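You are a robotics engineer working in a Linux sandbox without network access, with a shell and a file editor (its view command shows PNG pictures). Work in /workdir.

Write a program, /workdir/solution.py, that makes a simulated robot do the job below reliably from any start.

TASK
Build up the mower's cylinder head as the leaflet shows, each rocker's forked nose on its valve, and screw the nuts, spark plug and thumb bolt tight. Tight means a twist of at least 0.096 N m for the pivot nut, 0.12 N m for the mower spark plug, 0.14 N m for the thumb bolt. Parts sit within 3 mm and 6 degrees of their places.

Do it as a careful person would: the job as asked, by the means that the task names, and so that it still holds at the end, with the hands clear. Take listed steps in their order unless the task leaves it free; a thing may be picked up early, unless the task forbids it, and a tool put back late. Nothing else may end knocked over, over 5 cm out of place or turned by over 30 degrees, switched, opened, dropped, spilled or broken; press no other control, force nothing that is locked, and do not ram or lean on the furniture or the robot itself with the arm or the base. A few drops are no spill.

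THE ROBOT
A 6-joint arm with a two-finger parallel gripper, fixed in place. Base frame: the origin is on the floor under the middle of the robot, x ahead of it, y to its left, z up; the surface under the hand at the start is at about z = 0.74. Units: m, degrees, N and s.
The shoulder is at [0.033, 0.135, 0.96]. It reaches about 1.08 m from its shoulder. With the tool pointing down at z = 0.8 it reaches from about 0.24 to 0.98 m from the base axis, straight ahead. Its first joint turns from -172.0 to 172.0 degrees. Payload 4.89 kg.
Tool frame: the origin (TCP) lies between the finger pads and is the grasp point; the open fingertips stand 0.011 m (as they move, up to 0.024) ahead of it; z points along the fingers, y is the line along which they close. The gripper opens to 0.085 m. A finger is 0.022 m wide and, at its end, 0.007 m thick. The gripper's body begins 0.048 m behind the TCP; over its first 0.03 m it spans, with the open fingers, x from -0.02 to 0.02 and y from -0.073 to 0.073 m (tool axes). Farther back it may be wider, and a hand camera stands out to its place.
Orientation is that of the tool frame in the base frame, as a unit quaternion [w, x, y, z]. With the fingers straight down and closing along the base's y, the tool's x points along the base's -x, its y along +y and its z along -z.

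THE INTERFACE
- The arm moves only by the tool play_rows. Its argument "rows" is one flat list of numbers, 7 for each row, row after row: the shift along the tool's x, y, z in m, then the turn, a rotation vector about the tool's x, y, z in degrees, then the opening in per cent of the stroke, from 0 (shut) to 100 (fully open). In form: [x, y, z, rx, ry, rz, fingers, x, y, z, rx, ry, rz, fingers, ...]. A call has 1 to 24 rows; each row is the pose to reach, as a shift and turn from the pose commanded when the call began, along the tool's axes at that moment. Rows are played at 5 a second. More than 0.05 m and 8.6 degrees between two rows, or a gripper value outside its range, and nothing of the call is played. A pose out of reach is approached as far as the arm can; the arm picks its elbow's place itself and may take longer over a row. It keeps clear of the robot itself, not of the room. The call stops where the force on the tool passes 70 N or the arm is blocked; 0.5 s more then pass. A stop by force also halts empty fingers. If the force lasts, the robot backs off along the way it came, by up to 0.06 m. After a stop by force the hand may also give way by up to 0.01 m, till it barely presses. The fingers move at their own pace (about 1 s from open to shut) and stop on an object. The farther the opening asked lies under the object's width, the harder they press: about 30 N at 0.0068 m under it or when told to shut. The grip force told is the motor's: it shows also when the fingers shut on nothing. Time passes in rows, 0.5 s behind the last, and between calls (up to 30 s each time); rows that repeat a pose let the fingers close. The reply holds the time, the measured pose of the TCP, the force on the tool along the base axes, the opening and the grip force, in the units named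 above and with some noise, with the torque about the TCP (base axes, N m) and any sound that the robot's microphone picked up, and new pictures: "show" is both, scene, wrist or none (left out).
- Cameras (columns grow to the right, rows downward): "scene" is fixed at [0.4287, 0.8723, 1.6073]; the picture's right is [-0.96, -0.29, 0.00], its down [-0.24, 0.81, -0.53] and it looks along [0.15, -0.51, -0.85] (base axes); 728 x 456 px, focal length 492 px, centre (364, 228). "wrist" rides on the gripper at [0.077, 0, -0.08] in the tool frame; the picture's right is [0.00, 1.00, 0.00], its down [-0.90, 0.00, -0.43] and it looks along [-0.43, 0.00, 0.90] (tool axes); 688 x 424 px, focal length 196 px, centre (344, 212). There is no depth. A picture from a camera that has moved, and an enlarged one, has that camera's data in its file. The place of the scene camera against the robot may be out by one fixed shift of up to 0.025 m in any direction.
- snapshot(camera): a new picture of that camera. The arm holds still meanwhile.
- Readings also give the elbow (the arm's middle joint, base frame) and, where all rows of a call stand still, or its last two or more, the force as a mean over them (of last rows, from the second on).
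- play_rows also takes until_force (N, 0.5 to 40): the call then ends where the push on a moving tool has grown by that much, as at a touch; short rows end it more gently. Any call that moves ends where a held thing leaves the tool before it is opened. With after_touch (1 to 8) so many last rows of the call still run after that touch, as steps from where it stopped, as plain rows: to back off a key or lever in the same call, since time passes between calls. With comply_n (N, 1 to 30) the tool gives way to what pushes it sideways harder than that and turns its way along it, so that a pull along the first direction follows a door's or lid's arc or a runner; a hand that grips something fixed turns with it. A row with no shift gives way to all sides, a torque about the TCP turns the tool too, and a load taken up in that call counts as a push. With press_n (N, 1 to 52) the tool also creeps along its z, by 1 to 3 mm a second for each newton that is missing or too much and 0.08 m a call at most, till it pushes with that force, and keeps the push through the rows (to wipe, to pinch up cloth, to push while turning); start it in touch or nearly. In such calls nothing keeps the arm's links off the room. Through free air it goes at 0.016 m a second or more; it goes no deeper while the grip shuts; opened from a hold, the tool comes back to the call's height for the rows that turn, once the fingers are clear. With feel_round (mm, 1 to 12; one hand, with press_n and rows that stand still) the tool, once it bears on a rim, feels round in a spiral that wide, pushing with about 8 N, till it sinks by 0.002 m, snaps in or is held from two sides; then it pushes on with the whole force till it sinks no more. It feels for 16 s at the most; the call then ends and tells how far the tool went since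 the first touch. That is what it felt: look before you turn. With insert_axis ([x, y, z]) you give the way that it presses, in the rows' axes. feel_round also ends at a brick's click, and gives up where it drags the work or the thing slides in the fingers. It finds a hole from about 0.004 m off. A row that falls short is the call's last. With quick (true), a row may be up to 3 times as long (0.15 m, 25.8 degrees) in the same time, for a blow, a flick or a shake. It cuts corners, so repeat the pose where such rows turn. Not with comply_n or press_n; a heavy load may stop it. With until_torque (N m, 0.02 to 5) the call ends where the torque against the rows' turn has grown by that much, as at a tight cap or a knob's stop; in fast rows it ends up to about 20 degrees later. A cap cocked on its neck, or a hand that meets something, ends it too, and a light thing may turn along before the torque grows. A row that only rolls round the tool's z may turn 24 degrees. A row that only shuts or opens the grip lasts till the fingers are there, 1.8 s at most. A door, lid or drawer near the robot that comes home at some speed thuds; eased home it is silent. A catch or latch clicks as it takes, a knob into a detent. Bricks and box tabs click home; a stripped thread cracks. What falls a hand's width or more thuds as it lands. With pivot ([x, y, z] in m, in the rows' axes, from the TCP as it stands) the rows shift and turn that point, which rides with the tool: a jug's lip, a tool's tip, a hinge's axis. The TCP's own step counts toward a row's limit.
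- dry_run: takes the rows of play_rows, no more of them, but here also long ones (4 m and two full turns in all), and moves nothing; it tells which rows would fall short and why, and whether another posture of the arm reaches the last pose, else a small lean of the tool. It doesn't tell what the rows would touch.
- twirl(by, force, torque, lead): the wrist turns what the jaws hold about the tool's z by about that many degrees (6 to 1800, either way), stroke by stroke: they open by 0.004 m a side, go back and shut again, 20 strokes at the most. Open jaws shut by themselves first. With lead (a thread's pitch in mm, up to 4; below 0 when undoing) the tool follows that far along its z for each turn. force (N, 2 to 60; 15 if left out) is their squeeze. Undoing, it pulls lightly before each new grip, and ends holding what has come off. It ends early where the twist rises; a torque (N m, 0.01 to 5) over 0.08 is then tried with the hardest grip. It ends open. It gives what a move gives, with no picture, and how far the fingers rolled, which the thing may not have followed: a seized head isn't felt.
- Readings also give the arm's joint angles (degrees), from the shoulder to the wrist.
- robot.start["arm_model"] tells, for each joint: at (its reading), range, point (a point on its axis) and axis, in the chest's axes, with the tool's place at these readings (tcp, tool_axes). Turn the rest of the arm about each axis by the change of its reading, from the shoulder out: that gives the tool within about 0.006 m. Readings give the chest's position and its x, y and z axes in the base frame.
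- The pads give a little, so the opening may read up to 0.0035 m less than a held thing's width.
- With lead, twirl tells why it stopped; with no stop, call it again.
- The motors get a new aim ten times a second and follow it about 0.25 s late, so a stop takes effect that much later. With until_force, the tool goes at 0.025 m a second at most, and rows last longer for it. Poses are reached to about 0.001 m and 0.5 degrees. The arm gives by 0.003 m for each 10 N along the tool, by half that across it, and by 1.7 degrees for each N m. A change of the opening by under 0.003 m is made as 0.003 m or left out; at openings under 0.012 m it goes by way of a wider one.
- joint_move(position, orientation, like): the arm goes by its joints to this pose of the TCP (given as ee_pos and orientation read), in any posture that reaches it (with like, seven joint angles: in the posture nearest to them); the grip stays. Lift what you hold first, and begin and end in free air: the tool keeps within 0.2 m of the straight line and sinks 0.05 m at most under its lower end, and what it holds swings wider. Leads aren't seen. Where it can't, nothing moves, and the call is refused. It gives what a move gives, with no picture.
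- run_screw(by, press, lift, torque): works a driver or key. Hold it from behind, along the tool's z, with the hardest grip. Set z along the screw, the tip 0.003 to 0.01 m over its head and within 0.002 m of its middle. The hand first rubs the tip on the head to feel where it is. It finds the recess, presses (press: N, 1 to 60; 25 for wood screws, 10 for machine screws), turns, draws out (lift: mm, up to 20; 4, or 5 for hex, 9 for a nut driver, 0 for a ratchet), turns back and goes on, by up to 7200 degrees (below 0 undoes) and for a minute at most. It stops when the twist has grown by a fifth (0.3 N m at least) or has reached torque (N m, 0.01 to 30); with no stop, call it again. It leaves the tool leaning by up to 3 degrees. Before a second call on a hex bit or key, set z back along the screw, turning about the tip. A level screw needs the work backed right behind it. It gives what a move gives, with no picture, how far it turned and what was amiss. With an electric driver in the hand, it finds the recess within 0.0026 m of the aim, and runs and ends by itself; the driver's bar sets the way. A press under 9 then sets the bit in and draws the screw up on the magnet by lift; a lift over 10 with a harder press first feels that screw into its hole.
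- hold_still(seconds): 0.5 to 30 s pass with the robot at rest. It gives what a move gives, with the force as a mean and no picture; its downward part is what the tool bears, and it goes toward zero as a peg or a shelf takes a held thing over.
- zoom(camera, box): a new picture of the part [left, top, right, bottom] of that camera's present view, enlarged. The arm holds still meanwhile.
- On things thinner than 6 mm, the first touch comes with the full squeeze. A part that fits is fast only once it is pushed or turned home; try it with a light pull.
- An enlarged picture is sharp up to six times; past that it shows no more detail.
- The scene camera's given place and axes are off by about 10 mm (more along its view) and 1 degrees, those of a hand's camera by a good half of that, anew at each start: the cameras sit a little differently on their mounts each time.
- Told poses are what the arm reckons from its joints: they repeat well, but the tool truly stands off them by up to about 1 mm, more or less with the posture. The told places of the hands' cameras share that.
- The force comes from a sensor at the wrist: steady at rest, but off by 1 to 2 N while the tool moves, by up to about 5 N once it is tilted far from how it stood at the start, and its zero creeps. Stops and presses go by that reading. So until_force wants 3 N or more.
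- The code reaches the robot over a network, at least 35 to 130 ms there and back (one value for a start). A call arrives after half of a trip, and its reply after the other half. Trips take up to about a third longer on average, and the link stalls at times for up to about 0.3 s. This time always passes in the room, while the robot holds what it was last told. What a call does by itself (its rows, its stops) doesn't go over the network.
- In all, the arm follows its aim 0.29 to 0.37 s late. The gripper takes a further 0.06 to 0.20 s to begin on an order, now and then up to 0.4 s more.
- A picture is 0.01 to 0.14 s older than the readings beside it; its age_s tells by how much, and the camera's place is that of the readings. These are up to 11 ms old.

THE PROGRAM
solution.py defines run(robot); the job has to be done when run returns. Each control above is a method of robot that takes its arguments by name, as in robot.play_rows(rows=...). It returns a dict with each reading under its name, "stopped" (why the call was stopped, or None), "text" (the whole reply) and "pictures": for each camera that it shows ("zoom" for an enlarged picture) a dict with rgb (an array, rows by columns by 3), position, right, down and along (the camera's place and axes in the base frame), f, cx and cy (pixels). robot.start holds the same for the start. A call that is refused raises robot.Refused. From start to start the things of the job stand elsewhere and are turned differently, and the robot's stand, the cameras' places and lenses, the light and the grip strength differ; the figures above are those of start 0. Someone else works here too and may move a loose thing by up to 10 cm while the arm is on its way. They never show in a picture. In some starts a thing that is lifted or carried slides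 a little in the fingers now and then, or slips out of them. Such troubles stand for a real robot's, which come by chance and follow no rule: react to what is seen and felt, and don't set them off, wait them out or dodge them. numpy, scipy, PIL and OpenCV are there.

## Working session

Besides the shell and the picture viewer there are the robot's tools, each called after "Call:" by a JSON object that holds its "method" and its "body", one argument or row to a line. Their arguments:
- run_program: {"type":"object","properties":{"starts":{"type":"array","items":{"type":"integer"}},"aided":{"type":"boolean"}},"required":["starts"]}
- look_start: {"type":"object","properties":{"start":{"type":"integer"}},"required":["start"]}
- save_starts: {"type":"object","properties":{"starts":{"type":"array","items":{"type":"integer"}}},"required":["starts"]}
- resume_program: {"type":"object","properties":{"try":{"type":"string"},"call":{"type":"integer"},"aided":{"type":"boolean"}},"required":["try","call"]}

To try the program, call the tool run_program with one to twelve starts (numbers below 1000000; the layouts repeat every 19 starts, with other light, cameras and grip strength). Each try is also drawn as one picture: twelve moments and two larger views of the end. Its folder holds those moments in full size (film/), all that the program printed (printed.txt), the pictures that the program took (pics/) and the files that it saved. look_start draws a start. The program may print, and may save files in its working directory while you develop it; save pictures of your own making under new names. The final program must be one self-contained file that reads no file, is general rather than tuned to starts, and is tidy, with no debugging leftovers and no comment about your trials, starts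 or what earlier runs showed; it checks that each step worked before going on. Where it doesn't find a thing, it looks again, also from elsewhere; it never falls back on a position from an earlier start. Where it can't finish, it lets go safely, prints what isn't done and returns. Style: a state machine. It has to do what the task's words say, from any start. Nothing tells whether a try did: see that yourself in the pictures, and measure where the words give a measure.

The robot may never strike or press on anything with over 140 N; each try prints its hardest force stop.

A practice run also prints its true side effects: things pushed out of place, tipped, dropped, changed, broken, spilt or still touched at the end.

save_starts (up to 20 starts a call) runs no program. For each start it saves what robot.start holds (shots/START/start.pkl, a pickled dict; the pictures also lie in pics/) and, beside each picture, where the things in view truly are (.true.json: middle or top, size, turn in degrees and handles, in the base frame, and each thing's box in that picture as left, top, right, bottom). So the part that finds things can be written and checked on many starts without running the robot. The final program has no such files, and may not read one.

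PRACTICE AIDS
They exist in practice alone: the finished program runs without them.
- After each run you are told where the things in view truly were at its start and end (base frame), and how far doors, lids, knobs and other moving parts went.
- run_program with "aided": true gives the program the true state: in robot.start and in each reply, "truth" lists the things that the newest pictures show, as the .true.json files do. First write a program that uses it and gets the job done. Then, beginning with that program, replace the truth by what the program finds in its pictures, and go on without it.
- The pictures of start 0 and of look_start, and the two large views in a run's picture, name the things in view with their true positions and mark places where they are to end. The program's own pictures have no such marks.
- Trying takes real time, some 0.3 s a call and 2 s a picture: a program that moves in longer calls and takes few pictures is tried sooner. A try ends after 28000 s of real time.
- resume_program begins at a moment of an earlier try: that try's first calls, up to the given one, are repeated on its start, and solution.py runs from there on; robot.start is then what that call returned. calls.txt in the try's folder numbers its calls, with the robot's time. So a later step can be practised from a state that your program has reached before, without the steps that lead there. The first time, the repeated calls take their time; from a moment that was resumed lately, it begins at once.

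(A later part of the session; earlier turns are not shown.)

```bash
cd /workdir; cat src/f_arm.py src/g_cell.py
```

```text
# ---------------------------------------------------------------- the arm's controls

class Trouble(Exception):
    """A step did not go as planned."""


def between(start, goal, shift=40.0, degrees=7.5):
    """Poses on the straight way to a goal, the start left out."""
    v = to_vector(inverse(start) @ goal)
    n = int(np.ceil(max(norm(v[:3]) / shift, norm(v[3:]) / degrees, 1)))
    return [start @ from_vector(v * k / n) for k in range(1, n + 1)]


class Arm:
    """Moves, grips and pictures, with all poses in the working frame."""

    def __init__(self, robot):
        self.robot, self.kinematics = robot, Kinematics(robot.start)
        self.frame, self.camera_error, self.opening = np.eye(4), np.eye(4), FULL_OPENING
        self.read(robot.start)
        self.aim = self.pose
        self.lens = robot.start['pictures']['wrist']
        self.told_mounts = [inverse(self.pose) @ camera_pose(self.lens)]

    def read(self, reply):
        w, x, y, z = reply['orientation']
        T = at(*(1000 * np.array(reply['ee_pos'])))
        T[:3, :3] = Rotation.from_quat([x, y, z, w]).as_matrix()
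        self.pose, self.width = inverse(self.frame) @ T, 1000 * reply['width']
        self.force = np.array(reply['force']) @ self.frame[:3, :3]
        return reply

    def shift_frame(self, T):
        """Make T the origin of the working frame."""
        self.frame, self.pose, self.aim = self.frame @ T, inverse(T) @ self.pose, inverse(T) @ self.aim

    @property
    def told_mount(self):
        """The camera's pose on the tool as the robot tells it, with the rounding evened out."""
        first = self.told_mounts[0]
        return first @ from_vector(np.mean([to_vector(inverse(first) @ T) for T in self.told_mounts], 0))

    @property
    def mount(self):
        return self.told_mounts[0] @ self.camera_error

    def joints(self, T, margin=3.0):
        return self.kinematics.joints(self.frame @ T, margin)

    def frames(self, q):
        return [inverse(self.frame) @ T for T in self.kinematics.frames(q)]

    def play(self, poses, **options):
        """Go through the poses; False where the call was stopped on the way."""
        for k in range(0, len(poses), 20):
            part = poses[k:k + 20]
            rows = [np.r_[to_vector(inverse(self.aim) @ T) / [1e3, 1e3, 1e3, 1, 1, 1], self.opening / FULL_OPENING * 100]
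                    for T in part]
            reply = self.read(self.robot.play_rows(rows=np.concatenate(rows).tolist(), **options))
            note_reply(reply)
            if reply['stopped'] or 'out of reach' in reply['text']:
                self.aim = self.pose
                return False
            self.aim = part[-1]
        return True

    def line(self, goal, shift=40.0, **options):
        return self.play(between(self.aim, goal, shift) + [goal], **options)

    def settle(self, goal):
        """Come to a pose as exactly as the arm can, by aiming off by what it missed."""
        self.line(goal)
        for _ in range(3):
            miss = (goal[:3, 3] - self.pose[:3, 3]) * (1, 1, 0)
            if norm(miss) < 0.3:
                break
            self.line(at(*(0.7 * miss)) @ self.aim)

    def grip(self, opening):
        self.opening = float(np.clip(opening, 0, FULL_OPENING))
        self.play([self.aim])

    def twirl(self, degrees, thread):
        """Turn a screw stroke by stroke; True where its twist was reached."""
        lead = np.sign(degrees) * thread.lead
        reply = self.read(self.robot.twirl(by=degrees, force=15, torque=thread.torque, lead=lead))
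        self.aim, self.opening = self.pose, self.width
        note('twirl', {k: v for k, v in reply.items() if k in ('stopped', 'fingers rolled', 'strokes', 'sound', 'time')}, reply['text'][:0])
        return 'torque asked' in (reply['stopped'] or '')

    def picture(self, point=None, zoom=1.0, again=True):
        """A picture of the hand's camera, enlarged about a point, and the camera's pose."""
        size, centre = np.array(self.lens['rgb'].shape[1::-1]), np.array([self.lens['cx'], self.lens['cy']])
        if zoom <= 1:
            picture = self.robot.snapshot(camera='wrist')['pictures']['wrist']
        else:
            p, half = apply(inverse(self.pose @ self.mount), point), size / zoom / 2
            middle = np.clip(centre + self.lens['f'] * p[:2] / max(p[2], 1), half, size - half)
            picture = self.robot.zoom(camera='wrist', box=np.r_[middle - half, middle + half].tolist())['pictures']['zoom']
        told = inverse(self.frame) @ camera_pose(picture)
        pose = told @ inverse(self.told_mount)
        if norm(pose[:3, 3] - self.pose[:3, 3]) < 0.8:
            self.told_mounts.append(inverse(self.pose) @ told)
        elif again:
            note('picture: still moving', norm(pose[:3, 3] - self.pose[:3, 3]))
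            self.read(self.robot.hold_still(seconds=0.5))
            return self.picture(point, zoom, False)
        self.pose = pose
        return picture, told @ self.camera_error


# ---------------------------------------------------------------- moving and looking among known things

class Thing:
    def __init__(self, shape, pose, kind=None, is_stored=False):
        self.shape, self.pose, self.kind, self.is_stored = shape, pose, kind, is_stored

    @property
    def middle(self):
        return apply(self.pose, self.shape.middle)

    def distances(self, points, paddings=0.0):
        """The distance to each of the padded points, told up to FAR."""
        local, out = apply(inverse(self.pose), points), np.full(len(points), np.inf)
        near = np.maximum(self.shape.low - local, local - self.shape.high).max(1) < paddings + FAR
        out[near] = self.shape.distance(local[near])
        return np.minimum(out - paddings, FAR)

    def clearance(self, points, paddings=0.0):
        return self.distances(points, paddings).min()


FAR = 12.0
CRUISING_Z = 70.0
GAZE = unit(np.array([-0.31, 0.0, 0.95]))
LEANS = [(0, 0), (-15, 0), (15, 0), (-30, 0), (40, 0), (0, 20), (0, -20), (-10, 35), (-10, -35)]


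def pointing(yaw, lean=0.0, side=0.0):
    """The hand pointing down; a lean above zero lifts the camera."""
    return turn('z', yaw) @ DOWNWARD @ turn('y', lean) @ turn('x', side)


class Cell:
    """The arm together with what is known to stand around it."""

    def __init__(self, robot):
        self.arm = Arm(robot)
        self.board, self.head = Thing(BOARD, np.eye(4)), Thing(HEAD, HEAD_ON_BOARD)
        self.loose, self.seated = [], []
        self.held = None

    def things(self, without=None):
        seated = [Thing(kind.shape, self.head.pose @ seat, kind) for kind, seat in self.seated]
        return [t for t in [self.board, self.head] + self.loose + seated if t is not without]

    def obstacles(self, without=None):
        room = [Thing(TABLE, self.board.pose), Thing(NEIGHBOURS, self.board.pose), Thing(STAND, inverse(self.arm.frame))]
        return room + self.things(without)

    def has_room(self, thing, without=None):
        """Whether a thing could lie so, without reaching far into any other."""
        points = apply(thing.pose, thing.shape.points)
        return all(t.clearance(points) > -7 for t in self.things(without) + [Thing(TABLE, self.board.pose)])

    def body(self, T, opening):
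        """Padded points on the hand and the wrist; None where the pose is out of reach."""
        q = self.arm.joints(T)
        if q is None:
            return None
        elbow, wrist1, wrist2, _ = self.arm.frames(q)
        _, points, paddings = hand_shape(round(opening))
        forearm = np.linspace(elbow[:3, 3], wrist1[:3, 3], 10)
        if norm(apply(T, [(85, 0, -95), (0, 0, -90), (0, 0, -20)])[:, None] - forearm).min() < 95:
            return None
        links = [*forearm[4:], apply(wrist1, (0, 134, 0)), wrist2[:3, 3], apply(T, (0, 0, -185))]
        return np.vstack([apply(T, points), links]), np.r_[paddings, [60.0] * 8, 48.0]

    def clearance(self, T, opening, obstacles, load=None):
        """How near the hand, and a load in it, come to the obstacles."""
        body = self.body(T, opening)
        if body is None:
            return -np.inf
        points, paddings = body
        if load is not None:
            points = np.vstack([points, apply(T @ load.pose, load.shape.points)])
            paddings = np.r_[paddings, np.zeros(len(load.shape.points))]
        least = FAR
        for thing in obstacles:
            least = min(least, thing.clearance(points, paddings))
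            if least < -3:
                break
        return least

    def lowest(self, T):
        """The height of the lowest point of the hand and of what it holds."""
        z = apply(T, hand_shape(round(self.arm.opening))[1])[:, 2].min()
        return z if self.held is None else min(z, apply(T @ self.held.pose, self.held.shape.corners)[:, 2].min())

    def raised(self, T, height):
        """T lifted so that nothing hangs below a height, and drawn in where that is out of reach."""
        lifted = at(z=max(0.0, height - self.lowest(T))) @ T
        outward = unit(((self.arm.frame @ T)[:3, 3] * (1, 1, 0)) @ self.arm.frame[:3, :3])
        options = [at(*(-way * outward)) @ lifted for way in (0, 15, 30, 60, 90, -30, -60)]
        return next((option for option in options if self.arm.joints(option) is not None), T)

    def swing(self, start, goal):
        """Poses on the way through joint space, the start left out."""
        q0, q1 = self.arm.joints(start, 0), self.arm.joints(goal, 0)
        if q0 is None or q1 is None:
            return between(start, goal)
        for n in itertools.count(max(1, int(np.abs(q1 - q0).max() / 8))):
            poses = [start] + [self.arm.frames(q0 + (q1 - q0) * k / n)[3] for k in range(1, n)] + [goal]
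            if all(len(between(a, b, 46, 8.2)) == 1 for a, b in zip(poses, poses[1:])):
                return poses[1:]

    def travel(self, goal):
        """Go to a pose over everything that stands in the way."""
        arm, obstacles = self.arm, self.obstacles()
        ends = [(T, self.clearance(T, arm.opening, obstacles, self.held)) for T in (arm.aim, goal)]

        def is_clear(T):
            wanted = min(FAR - 2, *(room - 1 + 0.05 * norm(T[:3, 3] - end[:3, 3]) for end, room in ends))
            return self.clearance(T, arm.opening, obstacles, self.held) >= wanted

        for height in CRUISING_Z + np.array([0, 40, 80, 120, 170, 230, 300]):
            up, over = self.raised(arm.aim, height), self.raised(goal, height)
            way = self.swing(up, over)
            if min(self.lowest(T) for T in way) < CRUISING_Z - 15:
                continue
            way = between(arm.aim, up) + way + between(over, goal)
            if all(is_clear(T) for a, b in zip([arm.aim] + way, way) for T in between(a, b, 16, 5)):
                if not arm.play(way + [goal] * 2):
                    raise Trouble('the arm was stopped on its way')
                return
        raise Trouble('no free way for the arm')

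    def view(self, point=None, radius=np.inf, without=None):
        """A picture from where the hand stands, enlarged to a ball about a point."""
        arm = self.arm
        zoom = 1.0 if point is None else min(6.0, 1.05 * norm(point - (arm.pose @ arm.mount)[:3, 3]) / radius)
        picture, pose = arm.picture(point, zoom)
        screens = [(hand_shape(round(arm.width))[0], arm.pose, 0.8)]
        screens += [(t.shape, t.pose, 0.3) for t in self.things(without)]
        return View(picture, pose, screens)

    def viewpoint(self, point, targets, distance, earlier, without, liked):
        """A hand pose that shows the target points well, from another side than the earlier views."""
        arm, options = self.arm, []
        now, screens, obstacles = arm.joints(arm.aim, 0), self.things(without), self.obstacles()
        for yaw, (lean, side), scale in itertools.product(range(0, 360, 30), LEANS, (1, 1.35)):
            R = pointing(yaw, lean, side)
            eye = point - scale * distance * R[:3, :3] @ GAZE
            T = placed(R, eye - (R @ arm.mount)[:3, 3])
            q = arm.joints(T)
            if q is not None:
                apart = min([angle(eye - point, v.eye - point) for v in earlier], default=90)
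                cost = max(0, 36 - apart) / 8 + abs(side) / 50 + 4 * (scale - 1)
                if liked is not None:
                    cost += norm(to_vector(inverse(liked) @ R)[3:]) / 25
                else:
                    cost += abs(angle(eye - point, UP) - 27) / 25 + (0 if now is None else np.abs(q - now).max() / 120)
                options.append((cost, T, eye))
        best = (np.inf, None)
        for cost, T, eye in sorted(options, key=lambda option: option[0]):
            if cost < best[0]:
                hidden = np.any([t.shape.hides(apply(inverse(t.pose), targets), apply(inverse(t.pose), eye))
                                 for t in screens], axis=0)
                cost += 6 * hidden.mean()
                if cost < best[0] and self.clearance(T, arm.opening, obstacles, self.held) >= FAR - 1:
                    best = cost, T
        if best[1] is None:
            raise Trouble('no place to look from')
        return best[1]

    def look(self, point, radius, distance, earlier=(), without=None, targets=None, liked=None):
        """Go to a good place and take a picture of a ball about a point."""
        targets = point[None] if targets is None else targets
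        self.travel(self.viewpoint(point, targets, distance, earlier, without, liked))
        return self.view(point, radius, without)
```

```bash
cd /workdir; cat src/h_plan.py
```

```text
# ---------------------------------------------------------------- choosing grasps

Grasp = collections.namedtuple('Grasp', 'tool width penalty is_axial')
Plan = collections.namedtuple('Plan', 'grasp opening askew is_direct')
RELEASE_GAP = 8.0
AWKWARD = 6.5


@functools.lru_cache(None)
def grasps_of(kind):
    """Every way to hold a kind, as poses of the tool in the part's frame."""
    out = []
    for pinch, sign, pitch in itertools.product(kind.pinches, SIDES, np.arange(0, 360, 7.5)):
        frame = at(*pinch.point) @ tipping(Y, sign * pinch.closing, UP) @ DOWNWARD @ turn('y', pitch)
        for slide, (k, depth) in itertools.product(pinch.slides, enumerate(pinch.depths)):
            is_axial = pitch % 180 == 0 and slide == 0 and k == 0 and pinch.penalty == 0
            out.append(Grasp(frame @ at(slide, 0, depth - fingertip(pinch.width)), pinch.width,
                             pinch.penalty + 0.7 * k + abs(slide) / 4, is_axial))
    return out, np.array([g.tool for g in out])


@functools.lru_cache(None)
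def outermost(width):
    """A few points of the hand that are the first to touch, as it closes on a part of some width."""
    tips = [(x, s * y, fingertip(opening)) for x in (-11, 11) for s in SIDES
            for y, opening in ((width / 2, width), (width / 2 + 10, width + 7))]
    return tips + [(x, s * 16, z) for s in SIDES for x, z in ((102, -70), (102, -116), (-70, -68))]


def tilt_cost(up):
    """How awkward the hand is with these directions (tool axes) pointing up."""
    lean, side = np.degrees(np.arctan2(up[..., 0], -up[..., 2])), np.degrees(np.arcsin(np.clip(up[..., 1], -1, 1)))
    cost = (lean / np.where(lean > 0, 45, 30)) ** 2 + (side / 18) ** 2
    return np.where((lean > -52) & (lean < 92) & (abs(side) < 40), cost, np.inf)


def crowding(room):
    """The cost of a small clearance."""
    return np.inf if room < -0.6 else max(0.0, 1 - room / 4) ** 2


class Planner:
    """Finds a grasp that takes a part to its seat, or else one that sets it down better."""

    def __init__(self, cell, part, seat):
        self.cell, self.part, self.kind, self.seat = cell, part, part.kind, seat
        self.pose = part.pose
        self.others = cell.obstacles(without=part)
        self.seated = [t for t in self.others if t not in cell.loose or norm(t.middle - seat[:3, 3]) < 250]

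    def candidates(self, extra):
        """The grasps with room for the fingertips and the camera, each with a lower bound of its cost, the cheapest first."""
        grasps, tools = grasps_of(self.kind)
        tools = self.pose @ tools
        bounds = np.array([g.penalty for g in grasps]) + tilt_cost(tools[:, 2, :3]) + extra
        order = np.argsort(bounds)[:np.isfinite(bounds).sum()]
        probes = np.array([outermost(grasps[i].width) for i in order]).reshape(len(order), 14, 3)
        probes = probes @ tools[order, :3, :3].transpose(0, 2, 1) + tools[order, None, :3, 3]
        room = np.min([t.distances(probes.reshape(-1, 3)) for t in self.others], 0).reshape(len(order), 14).min(1)
        return [(bounds[i], grasps[i]) for i in order[room > -0.6]]

    def approach(self, grasp):
        """The cost of taking the part so, and the opening to come in with."""
        cell, T = self.cell, self.pose @ grasp.tool
        if cell.arm.joints(T, 4) is None or cell.arm.joints(at(z=45) @ T, 4) is None:
            return np.inf, 0
        _, points, paddings = hand_shape(round(grasp.width + 3))
        if Thing(self.kind.shape, inverse(grasp.tool)).clearance(points, paddings) < -0.2:
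            return np.inf, 0
        best = (np.inf, 0)
        for gap, extra in ((14, 0), (7, 0.6)):
            if extra < best[0]:
                opening = min(FULL_OPENING, grasp.width + gap)
                best = min(best, (extra + crowding(cell.clearance(T, opening, self.others + [self.part])), opening))
        return best

    def best(self, extra, finish, patience=900):
        best = (np.inf, None)
        for bound, grasp in self.candidates(extra)[:patience]:
            if bound >= best[0] - 0.05:
                break
            cost, opening = self.approach(grasp)
            if bound + cost < best[0]:
                more, goal = finish(grasp)
                if bound + cost + more < best[0]:
                    best = bound + cost + more, (grasp, opening, goal)
        return best

    def seating(self, tool, width):
        """The cost of seating a part held so, and the best of the turns it may take there."""
        cell, best = self.cell, (np.inf, None)
        options = []
        for S in self.kind.turns:
            T = self.seat @ S @ tool
            joints = [cell.arm.joints(at(z=z) @ T, 4) for z in (0, max(self.kind.entry + 8, 55))]
            if tilt_cost(T[2, :3]) < np.inf and all(q is not None for q in joints):
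                strain = (joints[0][5] / 250) ** 2 + max(0, 1 - joints[1][2] / 35) + ((joints[0][4] - 90) / 60) ** 2
                options.append((strain, S, T))
        for strain, S, T in sorted(options, key=lambda option: option[0]):
            if strain < best[0] - 0.05:
                cost = strain + 2 * crowding(cell.clearance(T, width + RELEASE_GAP, self.seated) - 1)
                best = (cost, S) if cost < best[0] else best
        return best

    def direct(self):
        kind, (grasps, tools) = self.kind, grasps_of(self.kind)
        flips = {round(S[2, 2]): S for S in kind.turns}.values()
        extra = np.min([tilt_cost((self.seat @ S @ tools)[:, 2, :3]) for S in flips], 0)
        if kind.thread:
            extra += [0 if g.is_axial else np.inf if kind is NUT else 1 for g in grasps]
        if kind.shape.high[2] > 50 and kind is not COVER:
            eyes = (tools @ self.cell.arm.mount)[:, :3, 3]
            extra += 3 * np.clip(1.5 - norm(eyes[:, :2]) / 40, 0, 1)
        return self.best(extra, lambda grasp: self.seating(grasp.tool, grasp.width))

    def ways_down(self):
        """The directions that may point up when the part is set down: better ones, or the present one."""
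        return [*self.kind.righting, (self.pose[2, :3], 12, 2 if self.kind.righting else 0)]

    def leans(self, tools):
        """For each way of holding, the cost of the best lean to set the part down with, and that lean."""
        leans = np.arange(-37.5, 73, 2.5)
        ups = np.c_[np.sin(np.radians(leans)), 0 * leans, -np.cos(np.radians(leans))]
        in_part = np.einsum('gij,lj->gli', tools[:, :3, :3], ups)
        costs = np.full(in_part.shape[:2], np.inf)
        for direction, slack, steps in self.ways_down():
            miss = np.degrees(np.arccos(np.clip(in_part @ direction, -1, 1))) / slack
            costs = np.minimum(costs, np.where(miss < 1, 12 * steps + 1.5 * miss ** 2, np.inf))
        costs += tilt_cost(ups)
        return costs.min(1), leans[costs.argmin(1)]

    def spots(self):
        """Free places on the board in easy reach, the nearest first."""
        cell = self.cell
        grid = apply(cell.board.pose, [(x, y, 0) for x in range(-320, 321, 20) for y in range(-90, 91, 20)])
        standing = [t for t in cell.things(self.part) if t is not cell.board] + [Thing(FIXTURES, cell.board.pose)]
        room = np.min([t.shape.distance(apply(inverse(t.pose), grid + 6 * UP)) for t in standing], 0)
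        room -= norm(self.kind.shape.high[:2] - self.kind.shape.low[:2]) / 2 if self.kind.shape.high[2] < 70 else 45
        reach = norm(apply(cell.arm.frame, grid)[:, :2])
        cost = norm(grid - self.part.middle) / 200 + np.maximum(0, 40 - room) / 10 + np.maximum(0, abs(reach - 640) - 130) / 25
        spots = []
        for i in np.argsort(cost):
            if room[i] > 5 and all(norm(grid[i] - spot) > 50 for spot in spots):
                spots.append(grid[i])
        return spots[:8]

    def resting_places(self, tool, width, lean):
        """Poses of the tool that set down a part held so, each with its cost."""
        cell, corners = self.cell, apply(inverse(tool), self.kind.shape.corners)
        R = pointing(0, lean)
        part_low = apply(R, corners)[:, 2].min()
        hand_low = min(apply(R, hand_shape(round(w))[1])[:, 2].min() for w in (width, width + RELEASE_GAP)) - 0.5
        drop, middle = max(0.0, part_low - hand_low), apply(R @ inverse(tool), self.kind.shape.middle)
        for rank, spot in enumerate(self.spots if drop < 7 else []):
            poses = [at(*spot) @ spin @ at(-middle[0], -middle[1], -min(part_low, hand_low)) @ R for spin in spins(45)]
            strains = [(q[5] / 200) ** 2 + ((q[4] - 90) / 50) ** 2 if q is not None and q[2] > 35 else np.inf
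                       for q in (cell.arm.joints(T, 8) for T in poses)]
            for i in np.argsort(strains):
                if strains[i] < np.inf and cell.clearance(at(z=8) @ poses[i], width + 14, self.others) > 6:
                    yield drop / 2 + rank / 10, poses[i]

    def by_way_of_the_board(self):
        def finish(grasp):
            return next(self.resting_places(grasp.tool, grasp.width, self.leans(grasp.tool[None])[1][0]), (np.inf, None))
        return self.best(self.leans(grasps_of(self.kind)[1])[0], finish)

    def settled(self, T):
        """How the part comes to lie when it is let go in this pose."""
        up = min((way[0] for way in self.ways_down()), key=lambda direction: angle(direction, T[2, :3]))
        middle = at(*apply(T, self.kind.shape.middle))
        T = middle @ tipping(T[:3, :3] @ up, UP) @ inverse(middle) @ T
        return at(z=-apply(T, self.kind.shape.corners)[:, 2].min()) @ T

    def putting_down(self, tool, width):
        """The pose of the tool that sets down a part held so, where it is best taken up again."""
        cost, lean = self.leans(tool[None])
        places = (place for lean in [*lean[cost < np.inf], 0, 30, 60, -25] for place in self.resting_places(tool, width, lean))
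        best = (np.inf, None)
        for k, (_, T) in enumerate(itertools.islice(places, 16)):
            later = Planner(self.cell, Thing(self.kind.shape, self.settled(T @ inverse(tool)), self.kind), self.seat)
            cost = later.direct()[0]
            cost = min(99.0, later.by_way_of_the_board()[0]) if cost == np.inf else cost
            best = (cost, T) if cost < best[0] else best
            if best[0] < AWKWARD - 2 + 1.5 * k * (k > 5):
                break
        if best[1] is None:
            raise Trouble('no free spot on the board')
        return best[1]

    def plan(self, was_moved):
        """Go straight to the seat, unless that is awkward and the part has not been laid better yet.

        In a tight place the hand comes in a little askew, and the part follows as the fingers close.
        """
        middle = at(*self.part.middle)
        for tilt in [np.eye(4)] + [turn(axis, s * degrees) for degrees in (8, 16) for axis in 'xyz' for s in SIDES]:
            self.pose = middle @ tilt @ inverse(middle) @ self.part.pose
            cost, direct = self.direct()
            indirect = self.by_way_of_the_board()[1] if cost == np.inf or cost > AWKWARD and not was_moved else None
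            if direct or indirect:
                return Plan(*(indirect or direct)[:2], inverse(self.part.pose) @ self.pose, not indirect)
        raise Trouble(f'no way to take the {self.kind.name}')
```

```bash
cd /workdir; cat src/i_job.py
```

```text
# ---------------------------------------------------------------- the job, as a state machine

SURE, LIKELY = 0.46, 0.36
TOUCH = 6.0
SETBACKS = 10


def least_score(kind):
    """The share of its edges that a part must show where it is expected; a bright, thin rod shows few."""
    return LIKELY - 0.1 * (kind is ROD)


def between_pads(T, grasp):
    """A part's pose in the tool frame, once the pads have centred it and set it square."""
    closing = T[:3, :3] @ grasp.tool[:3, 1]
    pinch = apply(T @ grasp.tool, (0, 0, fingertip(grasp.width) - 4))
    return at(*(pinch * (1, 0, 1))) @ tipping(closing, Y) @ at(*-pinch) @ T


def levelled(kind, score, T, views):
    """A fitted pose, made level where it nearly is; a round part also gets its x axis level."""
    if kind.is_round:
        T = T @ turn('z', heading(T[2, :2]) + 90 if angle(T[:3, 2], UP) % 180 > 10 else -heading(T[:3, 0]))
    axis = T[:3, 2] * np.sign(T[2, 2])
    if not kind.is_round and angle(axis, UP) < 7:
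        middle = at(*apply(T, kind.shape.middle))
        flat = middle @ tipping(axis, UP) @ inverse(middle) @ T
        flat_score, flat = fit(kind.shape, flat, views, (2, 2, 2, 0.002, 0.002, 3), 1.0)
        if flat_score > score - 0.04:
            return flat
    return T


class Job:
    """Each state is a method that returns the next one."""

    def __init__(self, robot):
        self.robot, self.cell = robot, Cell(robot)
        self.arm = self.cell.arm
        self.steps = list(STEPS)
        self.setbacks, self.surveys, self.false_leads = 0, 0, []
        self.bench_found = self.tight = self.was_moved = False
        self.part = self.plan = self.first_views = self.stations = None

    @property
    def kind(self):
        return self.steps[0][0]

    @property
    def seat(self):
        return self.cell.head.pose @ self.steps[0][1]

    def run(self):
        state = self.find_bench
        while state is not None:
            try:
                state = state()
            except (Trouble, self.robot.Refused) as trouble:
                print(f'{state.__name__}: {trouble}')
                self.setbacks += 1
                state = None if state == self.finish else self.recover if self.setbacks < SETBACKS else self.finish
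        for kind, _ in self.steps:
            print(f'not done: {kind.name}')

    # ---- the bench

    def board_guesses(self):
        """Rough poses of the board in the base frame: from the fixed camera, then from the hand's."""
        arm, picture = self.arm, self.robot.snapshot(camera='scene')['pictures']['scene']
        yield guess_board(View(picture, camera_pose(picture)))[1]
        start = arm.frame @ arm.aim
        for swing in (0, 40, -40, 80, -80):
            spot = apply(turn('z', swing), (*(480 * unit(start[:2, 3])), BOARD_HEIGHT + 440))
            self.cell.travel(inverse(arm.frame) @ placed(pointing(heading(spot), 10), spot))
            picture, pose = arm.picture()
            hand = (hand_shape(round(arm.width))[0], arm.frame @ arm.pose, 3)
            score, T = guess_board(View(picture, arm.frame @ pose, [hand]))
            if score > 1.4:
                yield T

    def seek_head(self, view, span):
        head = self.cell.head
        guesses = [head.pose @ turn('z', yaw) for yaw in np.linspace(-1, 1, 2 * int(span / 20) + 3) * span / 9]
        return search(HEAD, guesses, [view], span, (10, 10, 10, 1.5, 1.5, 3), 2)

    def find_bench(self):
        """Find the head, and learn from it how the hand's camera truly sits."""
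        cell, arm = self.cell, self.arm
        for guess in self.board_guesses():
            arm.shift_frame(inverse(arm.frame) @ guess)
            cell.board.pose, cell.head.pose = np.eye(4), HEAD_ON_BOARD
            score, T = self.seek_head(cell.look(apply(HEAD_ON_BOARD, (20, 0, 85)), 170, 400, without=cell.head), 70)
            if score > SURE:
                break
        else:
            raise Trouble('the cylinder head is not to be seen')
        cell.head.pose = placed(turn('z', heading(T[:3, 0])), (*T[:2, 3], 0))
        cell.board.pose = cell.head.pose @ inverse(HEAD_ON_BOARD)
        views, heads = [], []
        for liked in ((90, -10), (0, -20), (90, 40), (180, -20), (-90, 5)):
            view = cell.look(apply(cell.head.pose, (20, 0, 85)), 105, 225, without=cell.head, liked=pointing(*liked))
            score, T = self.seek_head(view, 28)
            if score > SURE:
                views.append(view)
                heads.append(T)
        miss, error, T = calibrate(views, heads, cell.head.pose) if len(views) > 3 else (np.inf, None, None)
        note('calibration', miss, len(views), error is not None and to_vector(error), view=views[-1], items=[(HEAD, heads[-1])])
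        if miss > 0.6:
            raise Trouble('the views of the head disagree')
        arm.camera_error, cell.head.pose = arm.camera_error @ error, T
        cell.board.pose = placed(turn('z', heading(T[:3, 0])), (*T[:2, 3], 0)) @ inverse(HEAD_ON_BOARD)
        cell.loose = [Thing(kind.shape, cell.board.pose @ T, kind, is_stored=True) for kind, T in STORED]
        self.bench_found = True
        return self.survey

    def bench_views(self, stagger):
        """Pictures that cover the bench, and the stations they were taken from."""
        cell, views, stations = self.cell, [], []
        for k, x in enumerate((-330, -110, 110, 330)):
            for y in (-90, 100)[::1 if k % 2 else -1]:
                point = apply(cell.board.pose, (x + stagger, y, 0))
                targets = point + np.array([(dx, dy, 8) for dx in (-90, -45, 0, 45, 90) for dy in (-45, 0, 45)])
                targets = targets[cell.head.distances(targets) > 0]
                views.append(cell.look(point, 170, 310, targets=targets, liked=pointing(90 + 2 * stagger, 15)))
                stations.append((self.arm.aim, point))
        return views, stations

    def survey(self):
        """Look the whole bench over for the parts that are still wanted: as at first, then from other places."""
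        cell = self.cell
        self.arm.grip(FULL_OPENING)
        cell.loose = [t for t in cell.loose if t.is_stored or t.kind is COVER]
        stagger, earlier = (0, 35, 0, -35)[self.surveys % 4], None
        self.surveys += 1
        if self.first_views and not stagger:
            views, earlier = [], self.first_views
            for T, point in self.stations:
                cell.travel(T)
                views.append(cell.view(point, 170))
        else:
            views, stations = self.bench_views(stagger)
            if not self.first_views:
                self.first_views, self.stations, self.surveys = views, stations, 0
        cell.board.pose = fit(BOARD, cell.board.pose, views, (3, 3, 0.02, 0.002, 0.002, 1), 4)[1]
        cell.loose = [t for t in cell.loose if t.is_stored]
        note('survey', view=views)
        survey = Survey([v.without(COVER.shape) for v in views], earlier, cell.board, cell.head)
        for kind in (COVER, GASKET, BOLT, ROCKER, PLUG, NUT, ROD):
            self.pick_out(kind, survey)
        return self.choose

    def pick_out(self, kind, survey):
        """Add the likeliest parts of a kind to the loose things."""
        cell, found = self.cell, []
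        wanted = sum(k is kind for k, _ in self.steps) - sum(t.kind is kind for t in cell.loose)
        for score, T, views in survey.finds(kind, cell.loose) if wanted > 0 else []:
            thing = Thing(kind.shape, T, kind)
            known = [t.middle for _, t, _ in found] + [p for k, p in self.false_leads if k is kind]
            if score > LIKELY and all(norm(thing.middle - p) > 12 for p in known) and cell.has_room(thing):
                found.append((score - 0.1 * (len(views) == 1), thing, views))
            if sum(entry[0] > 0.66 for entry in found) >= wanted:
                break
        for score, thing, views in sorted(found, key=lambda entry: -entry[0])[:wanted]:
            if kind is not ROD and (len(views) == 1 or angle(*[v.eye - thing.middle for v in views]) < 15):
                views = views + [cell.look(thing.middle, kind.shape.radius + 35, 260, views)]
                score, thing.pose = recognise(kind, apply(thing.pose, kind.anchor), views, 16)
            note('surveyed', kind.name, score, thing.middle, angle(thing.pose[:3, 2], UP))
            cell.loose.append(thing)

    # ---- taking a part

    def choose(self):
        """Take the next step's part: the one of its kind that stands nearest to the head."""
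        if not self.steps:
            return self.finish
        parts = [t for t in self.cell.loose if t.kind is self.kind]
        if not parts:
            return self.check
        self.part = min(parts, key=lambda t: norm(t.middle - self.seat[:3, 3]))
        return self.locate

    def close_views(self, thing, margin):
        """Two views of a thing from different sides."""
        cell, shape, views = self.cell, thing.shape, []
        targets = apply(thing.pose, shape.points[::1 + len(shape.points) // 40])
        if self.arm.opening < 60:
            self.arm.grip(FULL_OPENING)
        for _ in range(2):
            views.append(cell.look(thing.middle, shape.radius + margin, 150 + 1.2 * shape.radius, views, thing, targets))
        return views

    def make_out(self, part, views):
        """The score and the pose of a part that is near where it was last seen."""
        kind, best = part.kind, (0.0, part.pose)
        if part.is_stored:
            best = fit(kind.shape, part.pose, views, (0.3, 0.3, 0.03 if kind is ROD else 0.5, 0.5, 0.5, 3), 1.0 if kind is ROD else 2.5)
            if best[0] > least_score(kind) + 0.1 * (kind is not ROD):
                return best
        if kind is ROD:
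            return recognise_rod(part.pose, views)
        best = search(kind.shape, [part.pose], views, 6, (2, 2, 2, 4, 4, 4))
        for thorough in (False, True):
            if best[0] < 0.5 or not thorough:
                other = recognise(kind, apply(part.pose, kind.anchor), views, 14, thorough)
                best = other if other[0] > best[0] + 0.01 else best
        return best

    def locate(self):
        """Find the part's pose from near by."""
        part, kind = self.part, self.kind
        views = self.close_views(part, 16)
        score, T = self.make_out(part, views)
        note('located', kind.name, score, apply(T, kind.shape.middle), angle(T[:3, 2], UP), view=views, items=[(kind.shape, T)])
        is_placed = self.height_over_seat(T) is not None or part.is_stored and norm(apply(T, kind.shape.middle) - part.middle) < 8
        if score < (least_score(kind) if kind is ROD else SURE) or not (is_placed or self.cell.has_room(Thing(kind.shape, T), part)):
            self.cell.loose.remove(part)
            self.false_leads.append((kind, part.middle))
            raise Trouble(f'the {kind.name} is not where it was')
        part.pose = levelled(kind, score, T, views)
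        note_truth(self, kind, part.pose)
        if self.height_over_seat(part.pose) is not None:
            self.cell.loose.remove(part)
            return self.check
        self.plan = Planner(self.cell, part, self.seat).plan(self.was_moved)
        return self.pick

    def pick(self):
        """Come down over the part, close on it and lift it."""
        cell, arm, part, kind, grasp = self.cell, self.arm, self.part, self.kind, self.plan.grasp
        tool = self.plan.askew @ grasp.tool
        note('plan', self.plan.is_direct, 'opening', self.plan.opening, 'up in tool', (part.pose @ tool)[2, :3], 'penalty', grasp.penalty, 'askew', to_vector(self.plan.askew)[3:])
        arm.grip(self.plan.opening)
        cell.travel(at(z=45) @ part.pose @ tool)
        view = cell.view(part.middle, kind.shape.radius + 6, part)
        score, T = fit(kind.shape, part.pose, [view], (0.1, 0.1, 0.02, 0.02, 0.02, 0.3) if kind is ROD else (0.7, 0.7, 0.1, 0.02, 0.02, 0.3), 1.5)
        note('last look', score, to_vector(inverse(part.pose) @ T), view=view, items=[(kind.shape, T)])
        if score < least_score(kind):
            self.setbacks += 1
            return self.locate
        part.pose, goal = T, T @ tool
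        arm.line(at(z=min(30, kind.shape.high[2] / 4 + 14)) @ goal, until_force=TOUCH + 4)
        arm.settle(at(z=arm.aim[2, 3] - goal[2, 3]) @ goal)
        arm.line(at(z=goal[2, 3] - arm.aim[2, 3]) @ arm.aim, 4, until_force=TOUCH)
        short = arm.pose[2, 3] - goal[2, 3]
        if short > 2.5:
            raise Trouble(f'the fingers met something {short:.0f} mm too early')
        arm.grip(grasp.width - 6)
        note('gripped', arm.width, grasp.width, 'short', short)
        if abs(arm.width - grasp.width) > 3:
            raise Trouble(f'the fingers did not close on the {kind.name}')
        cell.loose.remove(part)
        held = inverse(arm.pose) @ part.pose @ self.plan.askew
        cell.held = Thing(kind.shape, between_pads(held, grasp), kind)
        if not arm.line(at(z=12) @ arm.aim, 4, until_force=25) or not arm.line(at(z=33) @ arm.aim):
            raise Trouble(f'the {kind.name} did not come up freely')
        self.measure_hold()
        return self.insert if self.plan.is_direct else self.set_down

    def is_holding(self):
        self.arm.grip(self.arm.opening)
        return self.arm.width > self.arm.opening + 1.5 and self.arm.width > 2

    def measure_hold(self):
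        """See how the part sits in the fingers; it can only have slid and turned along the pads."""
        arm, held = self.arm, self.cell.held
        if not self.is_holding():
            raise Trouble(f'the {held.kind.name} slipped out')
        views = [self.cell.view(apply(arm.pose, held.middle), 1.1 * held.shape.radius + 6).seen_from(arm.pose)]
        give = 0.03 if held.kind is ROD else 0.3
        score, T = fit(held.shape, held.pose, views, (0.3, give, 0.3, 2 * give, 0.7, 2 * give), 1.0)
        pinch = at(z=fingertip(arm.width) - 4)
        slides = [pinch @ turn('y', pitch) @ inverse(pinch) @ held.pose for pitch in range(-40, 41, 4)]
        slid_score, slid = search(held.shape, slides, views, 9, (2, give, 2, 5 * give, 4, 5 * give), 5, (0.02, 1000, 0.002))
        note('hold', score, to_vector(T @ inverse(held.pose))[3:], apply(T, held.shape.middle) - held.middle, slid_score, to_vector(slid @ inverse(held.pose))[3:], apply(slid, held.shape.middle) - held.middle, view=views, items=[(held.shape, T)])
        if slid_score > score + 0.08:
            score, T = slid_score, slid
        if score < least_score(held.kind):
            raise Trouble(f'the {held.kind.name} is not to be made out in the fingers')
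        held.pose = T
        note_truth(self, held.kind, arm.pose @ T)

    def set_down(self):
        """Put the part on a free spot of the board, as near to upright as the hand can turn it."""
        cell, arm, held = self.cell, self.arm, self.cell.held
        part = Thing(held.shape, arm.pose @ held.pose, held.kind)
        goal = Planner(cell, part, self.seat).putting_down(inverse(held.pose), arm.width)
        cell.travel(at(z=40) @ goal)
        if not arm.line(at(z=10) @ goal, until_force=TOUCH + 4) and not self.is_holding():
            raise Trouble(f'the {held.kind.name} slipped out')
        arm.line(at(z=-2) @ goal, 3, until_force=TOUCH - 2)
        part.pose = arm.pose @ held.pose
        note('set down', arm.pose[2, 3] - goal[2, 3], 'up in tool', goal[2, :3], 'up in part', part.pose[2, :3])
        self.let_go()
        cell.loose.append(part)
        self.part, self.was_moved = part, True
        self.setbacks += 0.5
        return self.locate

    def let_go(self):
        arm = self.arm
        arm.grip(max(14.0, arm.width + RELEASE_GAP))
        self.cell.held = None
        arm.line(at(z=12) @ arm.aim, 6)
        self.rise(45)

    def rise(self, way):
        """Go up, as far as the arm reaches."""
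        self.arm.line(self.cell.raised(self.arm.aim, self.cell.lowest(self.arm.aim) + way))

    # ---- putting it in

    def measure_head(self):
        cell, held = self.cell, self.cell.held
        view = cell.view(apply(cell.head.pose, (20, 0, 90)), 95, cell.head)
        view.screens.append((held.shape, self.arm.pose @ held.pose, 0.8))
        score, T = fit(HEAD, cell.head.pose, [view], (1, 1, 0.3, 0.05, 0.05, 0.3), 2.5)
        note('head', score, to_vector(inverse(cell.head.pose) @ T), view=view, items=[(HEAD, T)])
        if score < LIKELY:
            raise Trouble('the head is not where it was')
        return T

    def is_axial(self):
        """Whether the part is held so that the wrist can turn it about its own axis."""
        held = self.cell.held
        off_axis = norm(apply(held.pose, (0, 0, held.kind.thread.grip))[:2])
        return self.plan.grasp.is_axial and abs(held.pose[2, 2]) > np.cos(np.radians(5)) and off_axis < 2

    def seating_pose(self, seat, S):
        """The pose of the tool that puts the held part on a seat."""
        held = self.cell.held
        T = seat @ S @ inverse(held.pose)
        if held.kind.thread and self.is_axial():
            end = apply(held.pose @ inverse(S), (0, 0, held.shape.low[2]))
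            R = placed(tipping(T[:3, 2], -UP) @ T, 0)
            return placed(R, apply(T, end) - apply(R, end))
        return T

    def insert(self):
        """Hold the part over its seat, line it up by sight and lower it until it rests."""
        cell, arm, kind = self.cell, self.arm, self.kind
        ride = kind.thread.ride if kind.thread else 0.0
        part = Thing(kind.shape, arm.pose @ cell.held.pose, kind)
        _, S = Planner(cell, part, self.seat).seating(inverse(cell.held.pose), arm.width)
        if S is None or kind is NUT and not self.is_axial():
            return self.set_down
        hover = kind.entry + 6
        cell.travel(at(z=max(hover, STUD_TOP_Z + 12 - self.steps[0][1][2, 3] - kind.shape.low[2])) @ self.seating_pose(self.seat, S))
        for offset in ((0, 0), (0, 0), (1, 0), (-1, 0), (0, 0.7), (0, -0.7), (2, 0), (-2, 0)):
            self.measure_hold()
            seat = self.measure_head() @ self.steps[0][1]
            if kind is NUT and not self.is_axial():
                return self.set_down
            goal = self.seating_pose(seat, S)
            goal = at(*(turn('z', heading(goal[:3, 1]) - 90)[:2, :2] @ offset * kind.play)) @ goal
            arm.line(at(z=hover) @ goal, until_force=TOUCH + 4)
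            arm.settle(at(z=hover) @ goal)
            arm.line(at(z=ride - hover - 3) @ arm.aim, 3, until_force=TOUCH)
            note('lowered', arm.pose[2, 3] - goal[2, 3], 'ride', ride, arm.pose[:2, 3] - goal[:2, 3], arm.force)
            self.measure_hold()
            e = inverse(seat) @ arm.pose @ cell.held.pose @ inverse(S)
            height = e[2, 3]
            note('  now at', e[:3, 3], angle(e[:3, 2], UP))
            if height < kind.caught and angle(e[:3, 2], UP) < (3 if kind in (GASKET, COVER) else 7):
                break
            arm.line(at(z=hover + goal[2, 3] - arm.aim[2, 3]) @ arm.aim, 10)
        else:
            raise Trouble(f'the {kind.name} does not go in')
        self.height, self.tight = min(height, ride + 1), False
        if kind.thread and self.is_axial():
            return self.screw
        self.let_go()
        return self.check

    def screw(self):
        """Turn the part down its thread until the twist is reached."""
        cell, arm, kind = self.cell, self.arm, self.kind
        thread, width = kind.thread, kind.pinches[0].width

        def gripping(yaw):
            return placed(pointing(yaw), self.seat[:3, 3] + (self.height + thread.grip + fingertip(width)) * UP)

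        if cell.held is None:
            arm.grip(width + 14)
            yaws = [yaw for yaw in range(0, 360, 15) if arm.joints(at(z=45) @ gripping(yaw)) is not None]
            if not yaws:
                raise Trouble(f'the {kind.name} is out of reach')
            goal = gripping(min(yaws, key=lambda yaw: abs(arm.joints(at(z=45) @ gripping(yaw))[5])))
            cell.travel(at(z=45) @ goal)
            arm.settle(at(z=20) @ goal)
            arm.line(at(z=-20) @ arm.aim, 4, until_force=TOUCH)
            if arm.pose[2, 3] - goal[2, 3] > 2.5:
                raise Trouble(f'the fingers met something over the {kind.name}')
        cell.held = None
        for _ in range(7):
            self.tight = arm.twirl(1800, thread)
            view = cell.view(self.seat[:3, 3] + (self.height + thread.grip) * UP, kind.shape.radius + 8)
            height = arm.pose[2, 3] - self.seat[2, 3] - thread.grip - fingertip(width)
            score, T = search(kind.shape, [at(z=height) @ self.seat @ S for S in spins(7.5, kind.rests[-1][1] if kind is BOLT else 60)],
                              [view], 5, (0.3, 0.3, 3, 0.3, 0.3, 5), 3)
            note('twirled', self.tight, 'hand', height, 'seen', score, (inverse(self.seat) @ T)[:3, 3], view=view, items=[(kind.shape, T)])
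            if self.tight or score < LIKELY or height < -4:
                break
            self.height = height
            arm.settle(gripping(heading(-arm.pose[:3, 0])))
        arm.grip(width + 12)
        arm.line(at(z=12) @ arm.aim, 6)
        self.rise(45)
        return self.check

    def height_over_seat(self, T):
        """How high a part stands on the present step's seat; None where it is not on it."""
        kind = self.kind
        for S in kind.turns:
            e = inverse(self.seat) @ T @ inverse(S)
            is_turned = len(kind.turns) < 10 and abs(heading(e[:3, 0])) > 4
            is_upright = angle(e[:3, 2], UP) < (2 if kind in (GASKET, COVER) else 6)
            highest = kind.thread.ride + 3 if kind.thread else 1.6
            if is_upright and not is_turned and norm(e[:2, 3]) < 2.2 and -2.5 < e[2, 3] < highest:
                return e[2, 3]
        return None

    def check(self):
        """See from two sides that the part sits where it should."""
        cell, kind = self.cell, self.kind
        part = Thing(kind.shape, self.seat, kind)
        views = self.close_views(part, 14)
        head = fit(HEAD, cell.head.pose, [v.without(HEAD) for v in views], (1, 1, 0.5, 0.05, 0.05, 0.3), 2.0)[1]
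        expected = head @ self.steps[0][1]
        if kind.thread:
            score, T = search(kind.shape, [expected @ S for S in spins(7.5, 60)], views, 11, (2, 2, 2, 3, 3, 5), 3)
        else:
            score, T = fit(kind.shape, expected, views, (1, 1, 1, 1.5, 1.5, 3), 1.0 if kind is ROD else 2.5)
        height = self.height_over_seat(cell.head.pose @ inverse(head) @ T) if score > least_score(kind) else None
        note_truth(self, kind, T)
        note('check', kind.name, score, to_vector(inverse(head @ self.steps[0][1]) @ T), height, view=views, items=[(kind.shape, T)])
        if height is None:
            part.pose = T if score > LIKELY else part.pose
            cell.loose.append(part)
            self.part = part
            self.setbacks += 1
            return self.locate if self.setbacks < SETBACKS else self.finish
        if kind.thread and not (self.tight and height < 1.6):
            self.height = height
            self.setbacks += 0.5
            return self.screw if self.setbacks < SETBACKS else self.finish
        print(f'done: {kind.name}')
        cell.seated.append(self.steps.pop(0))
        self.setbacks, self.surveys, self.tight, self.was_moved, self.false_leads = 0, 0, False, False, []
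        return self.choose

    # ---- when something has gone wrong, and at the end

    def recover(self):
        """Get clear, then put down what is held or look the bench over again."""
        cell = self.cell
        if not self.bench_found:
            return self.find_bench
        if cell.held is not None and self.is_holding():
            self.rise(max(10, STUD_TOP_Z + 15 - cell.lowest(self.arm.aim)) if norm(self.arm.aim[:2, 3] - self.seat[:2, 3]) < 90 else 10)
            return self.set_down
        self.let_go()
        return self.survey

    def finish(self):
        """Leave the hand empty and clear of the work."""
        cell, arm = self.cell, self.arm
        if cell.held is not None and self.is_holding():
            try:
                self.recover()()
            except Trouble:
                arm.line(at(z=-cell.lowest(arm.aim) + TABLE_Z) @ arm.aim, 4, until_force=TOUCH)
        if arm.opening < 60:
            self.let_go()
        arm.line(cell.raised(arm.aim, 260))
        return None


def run(robot):
    Job(robot).run()
```

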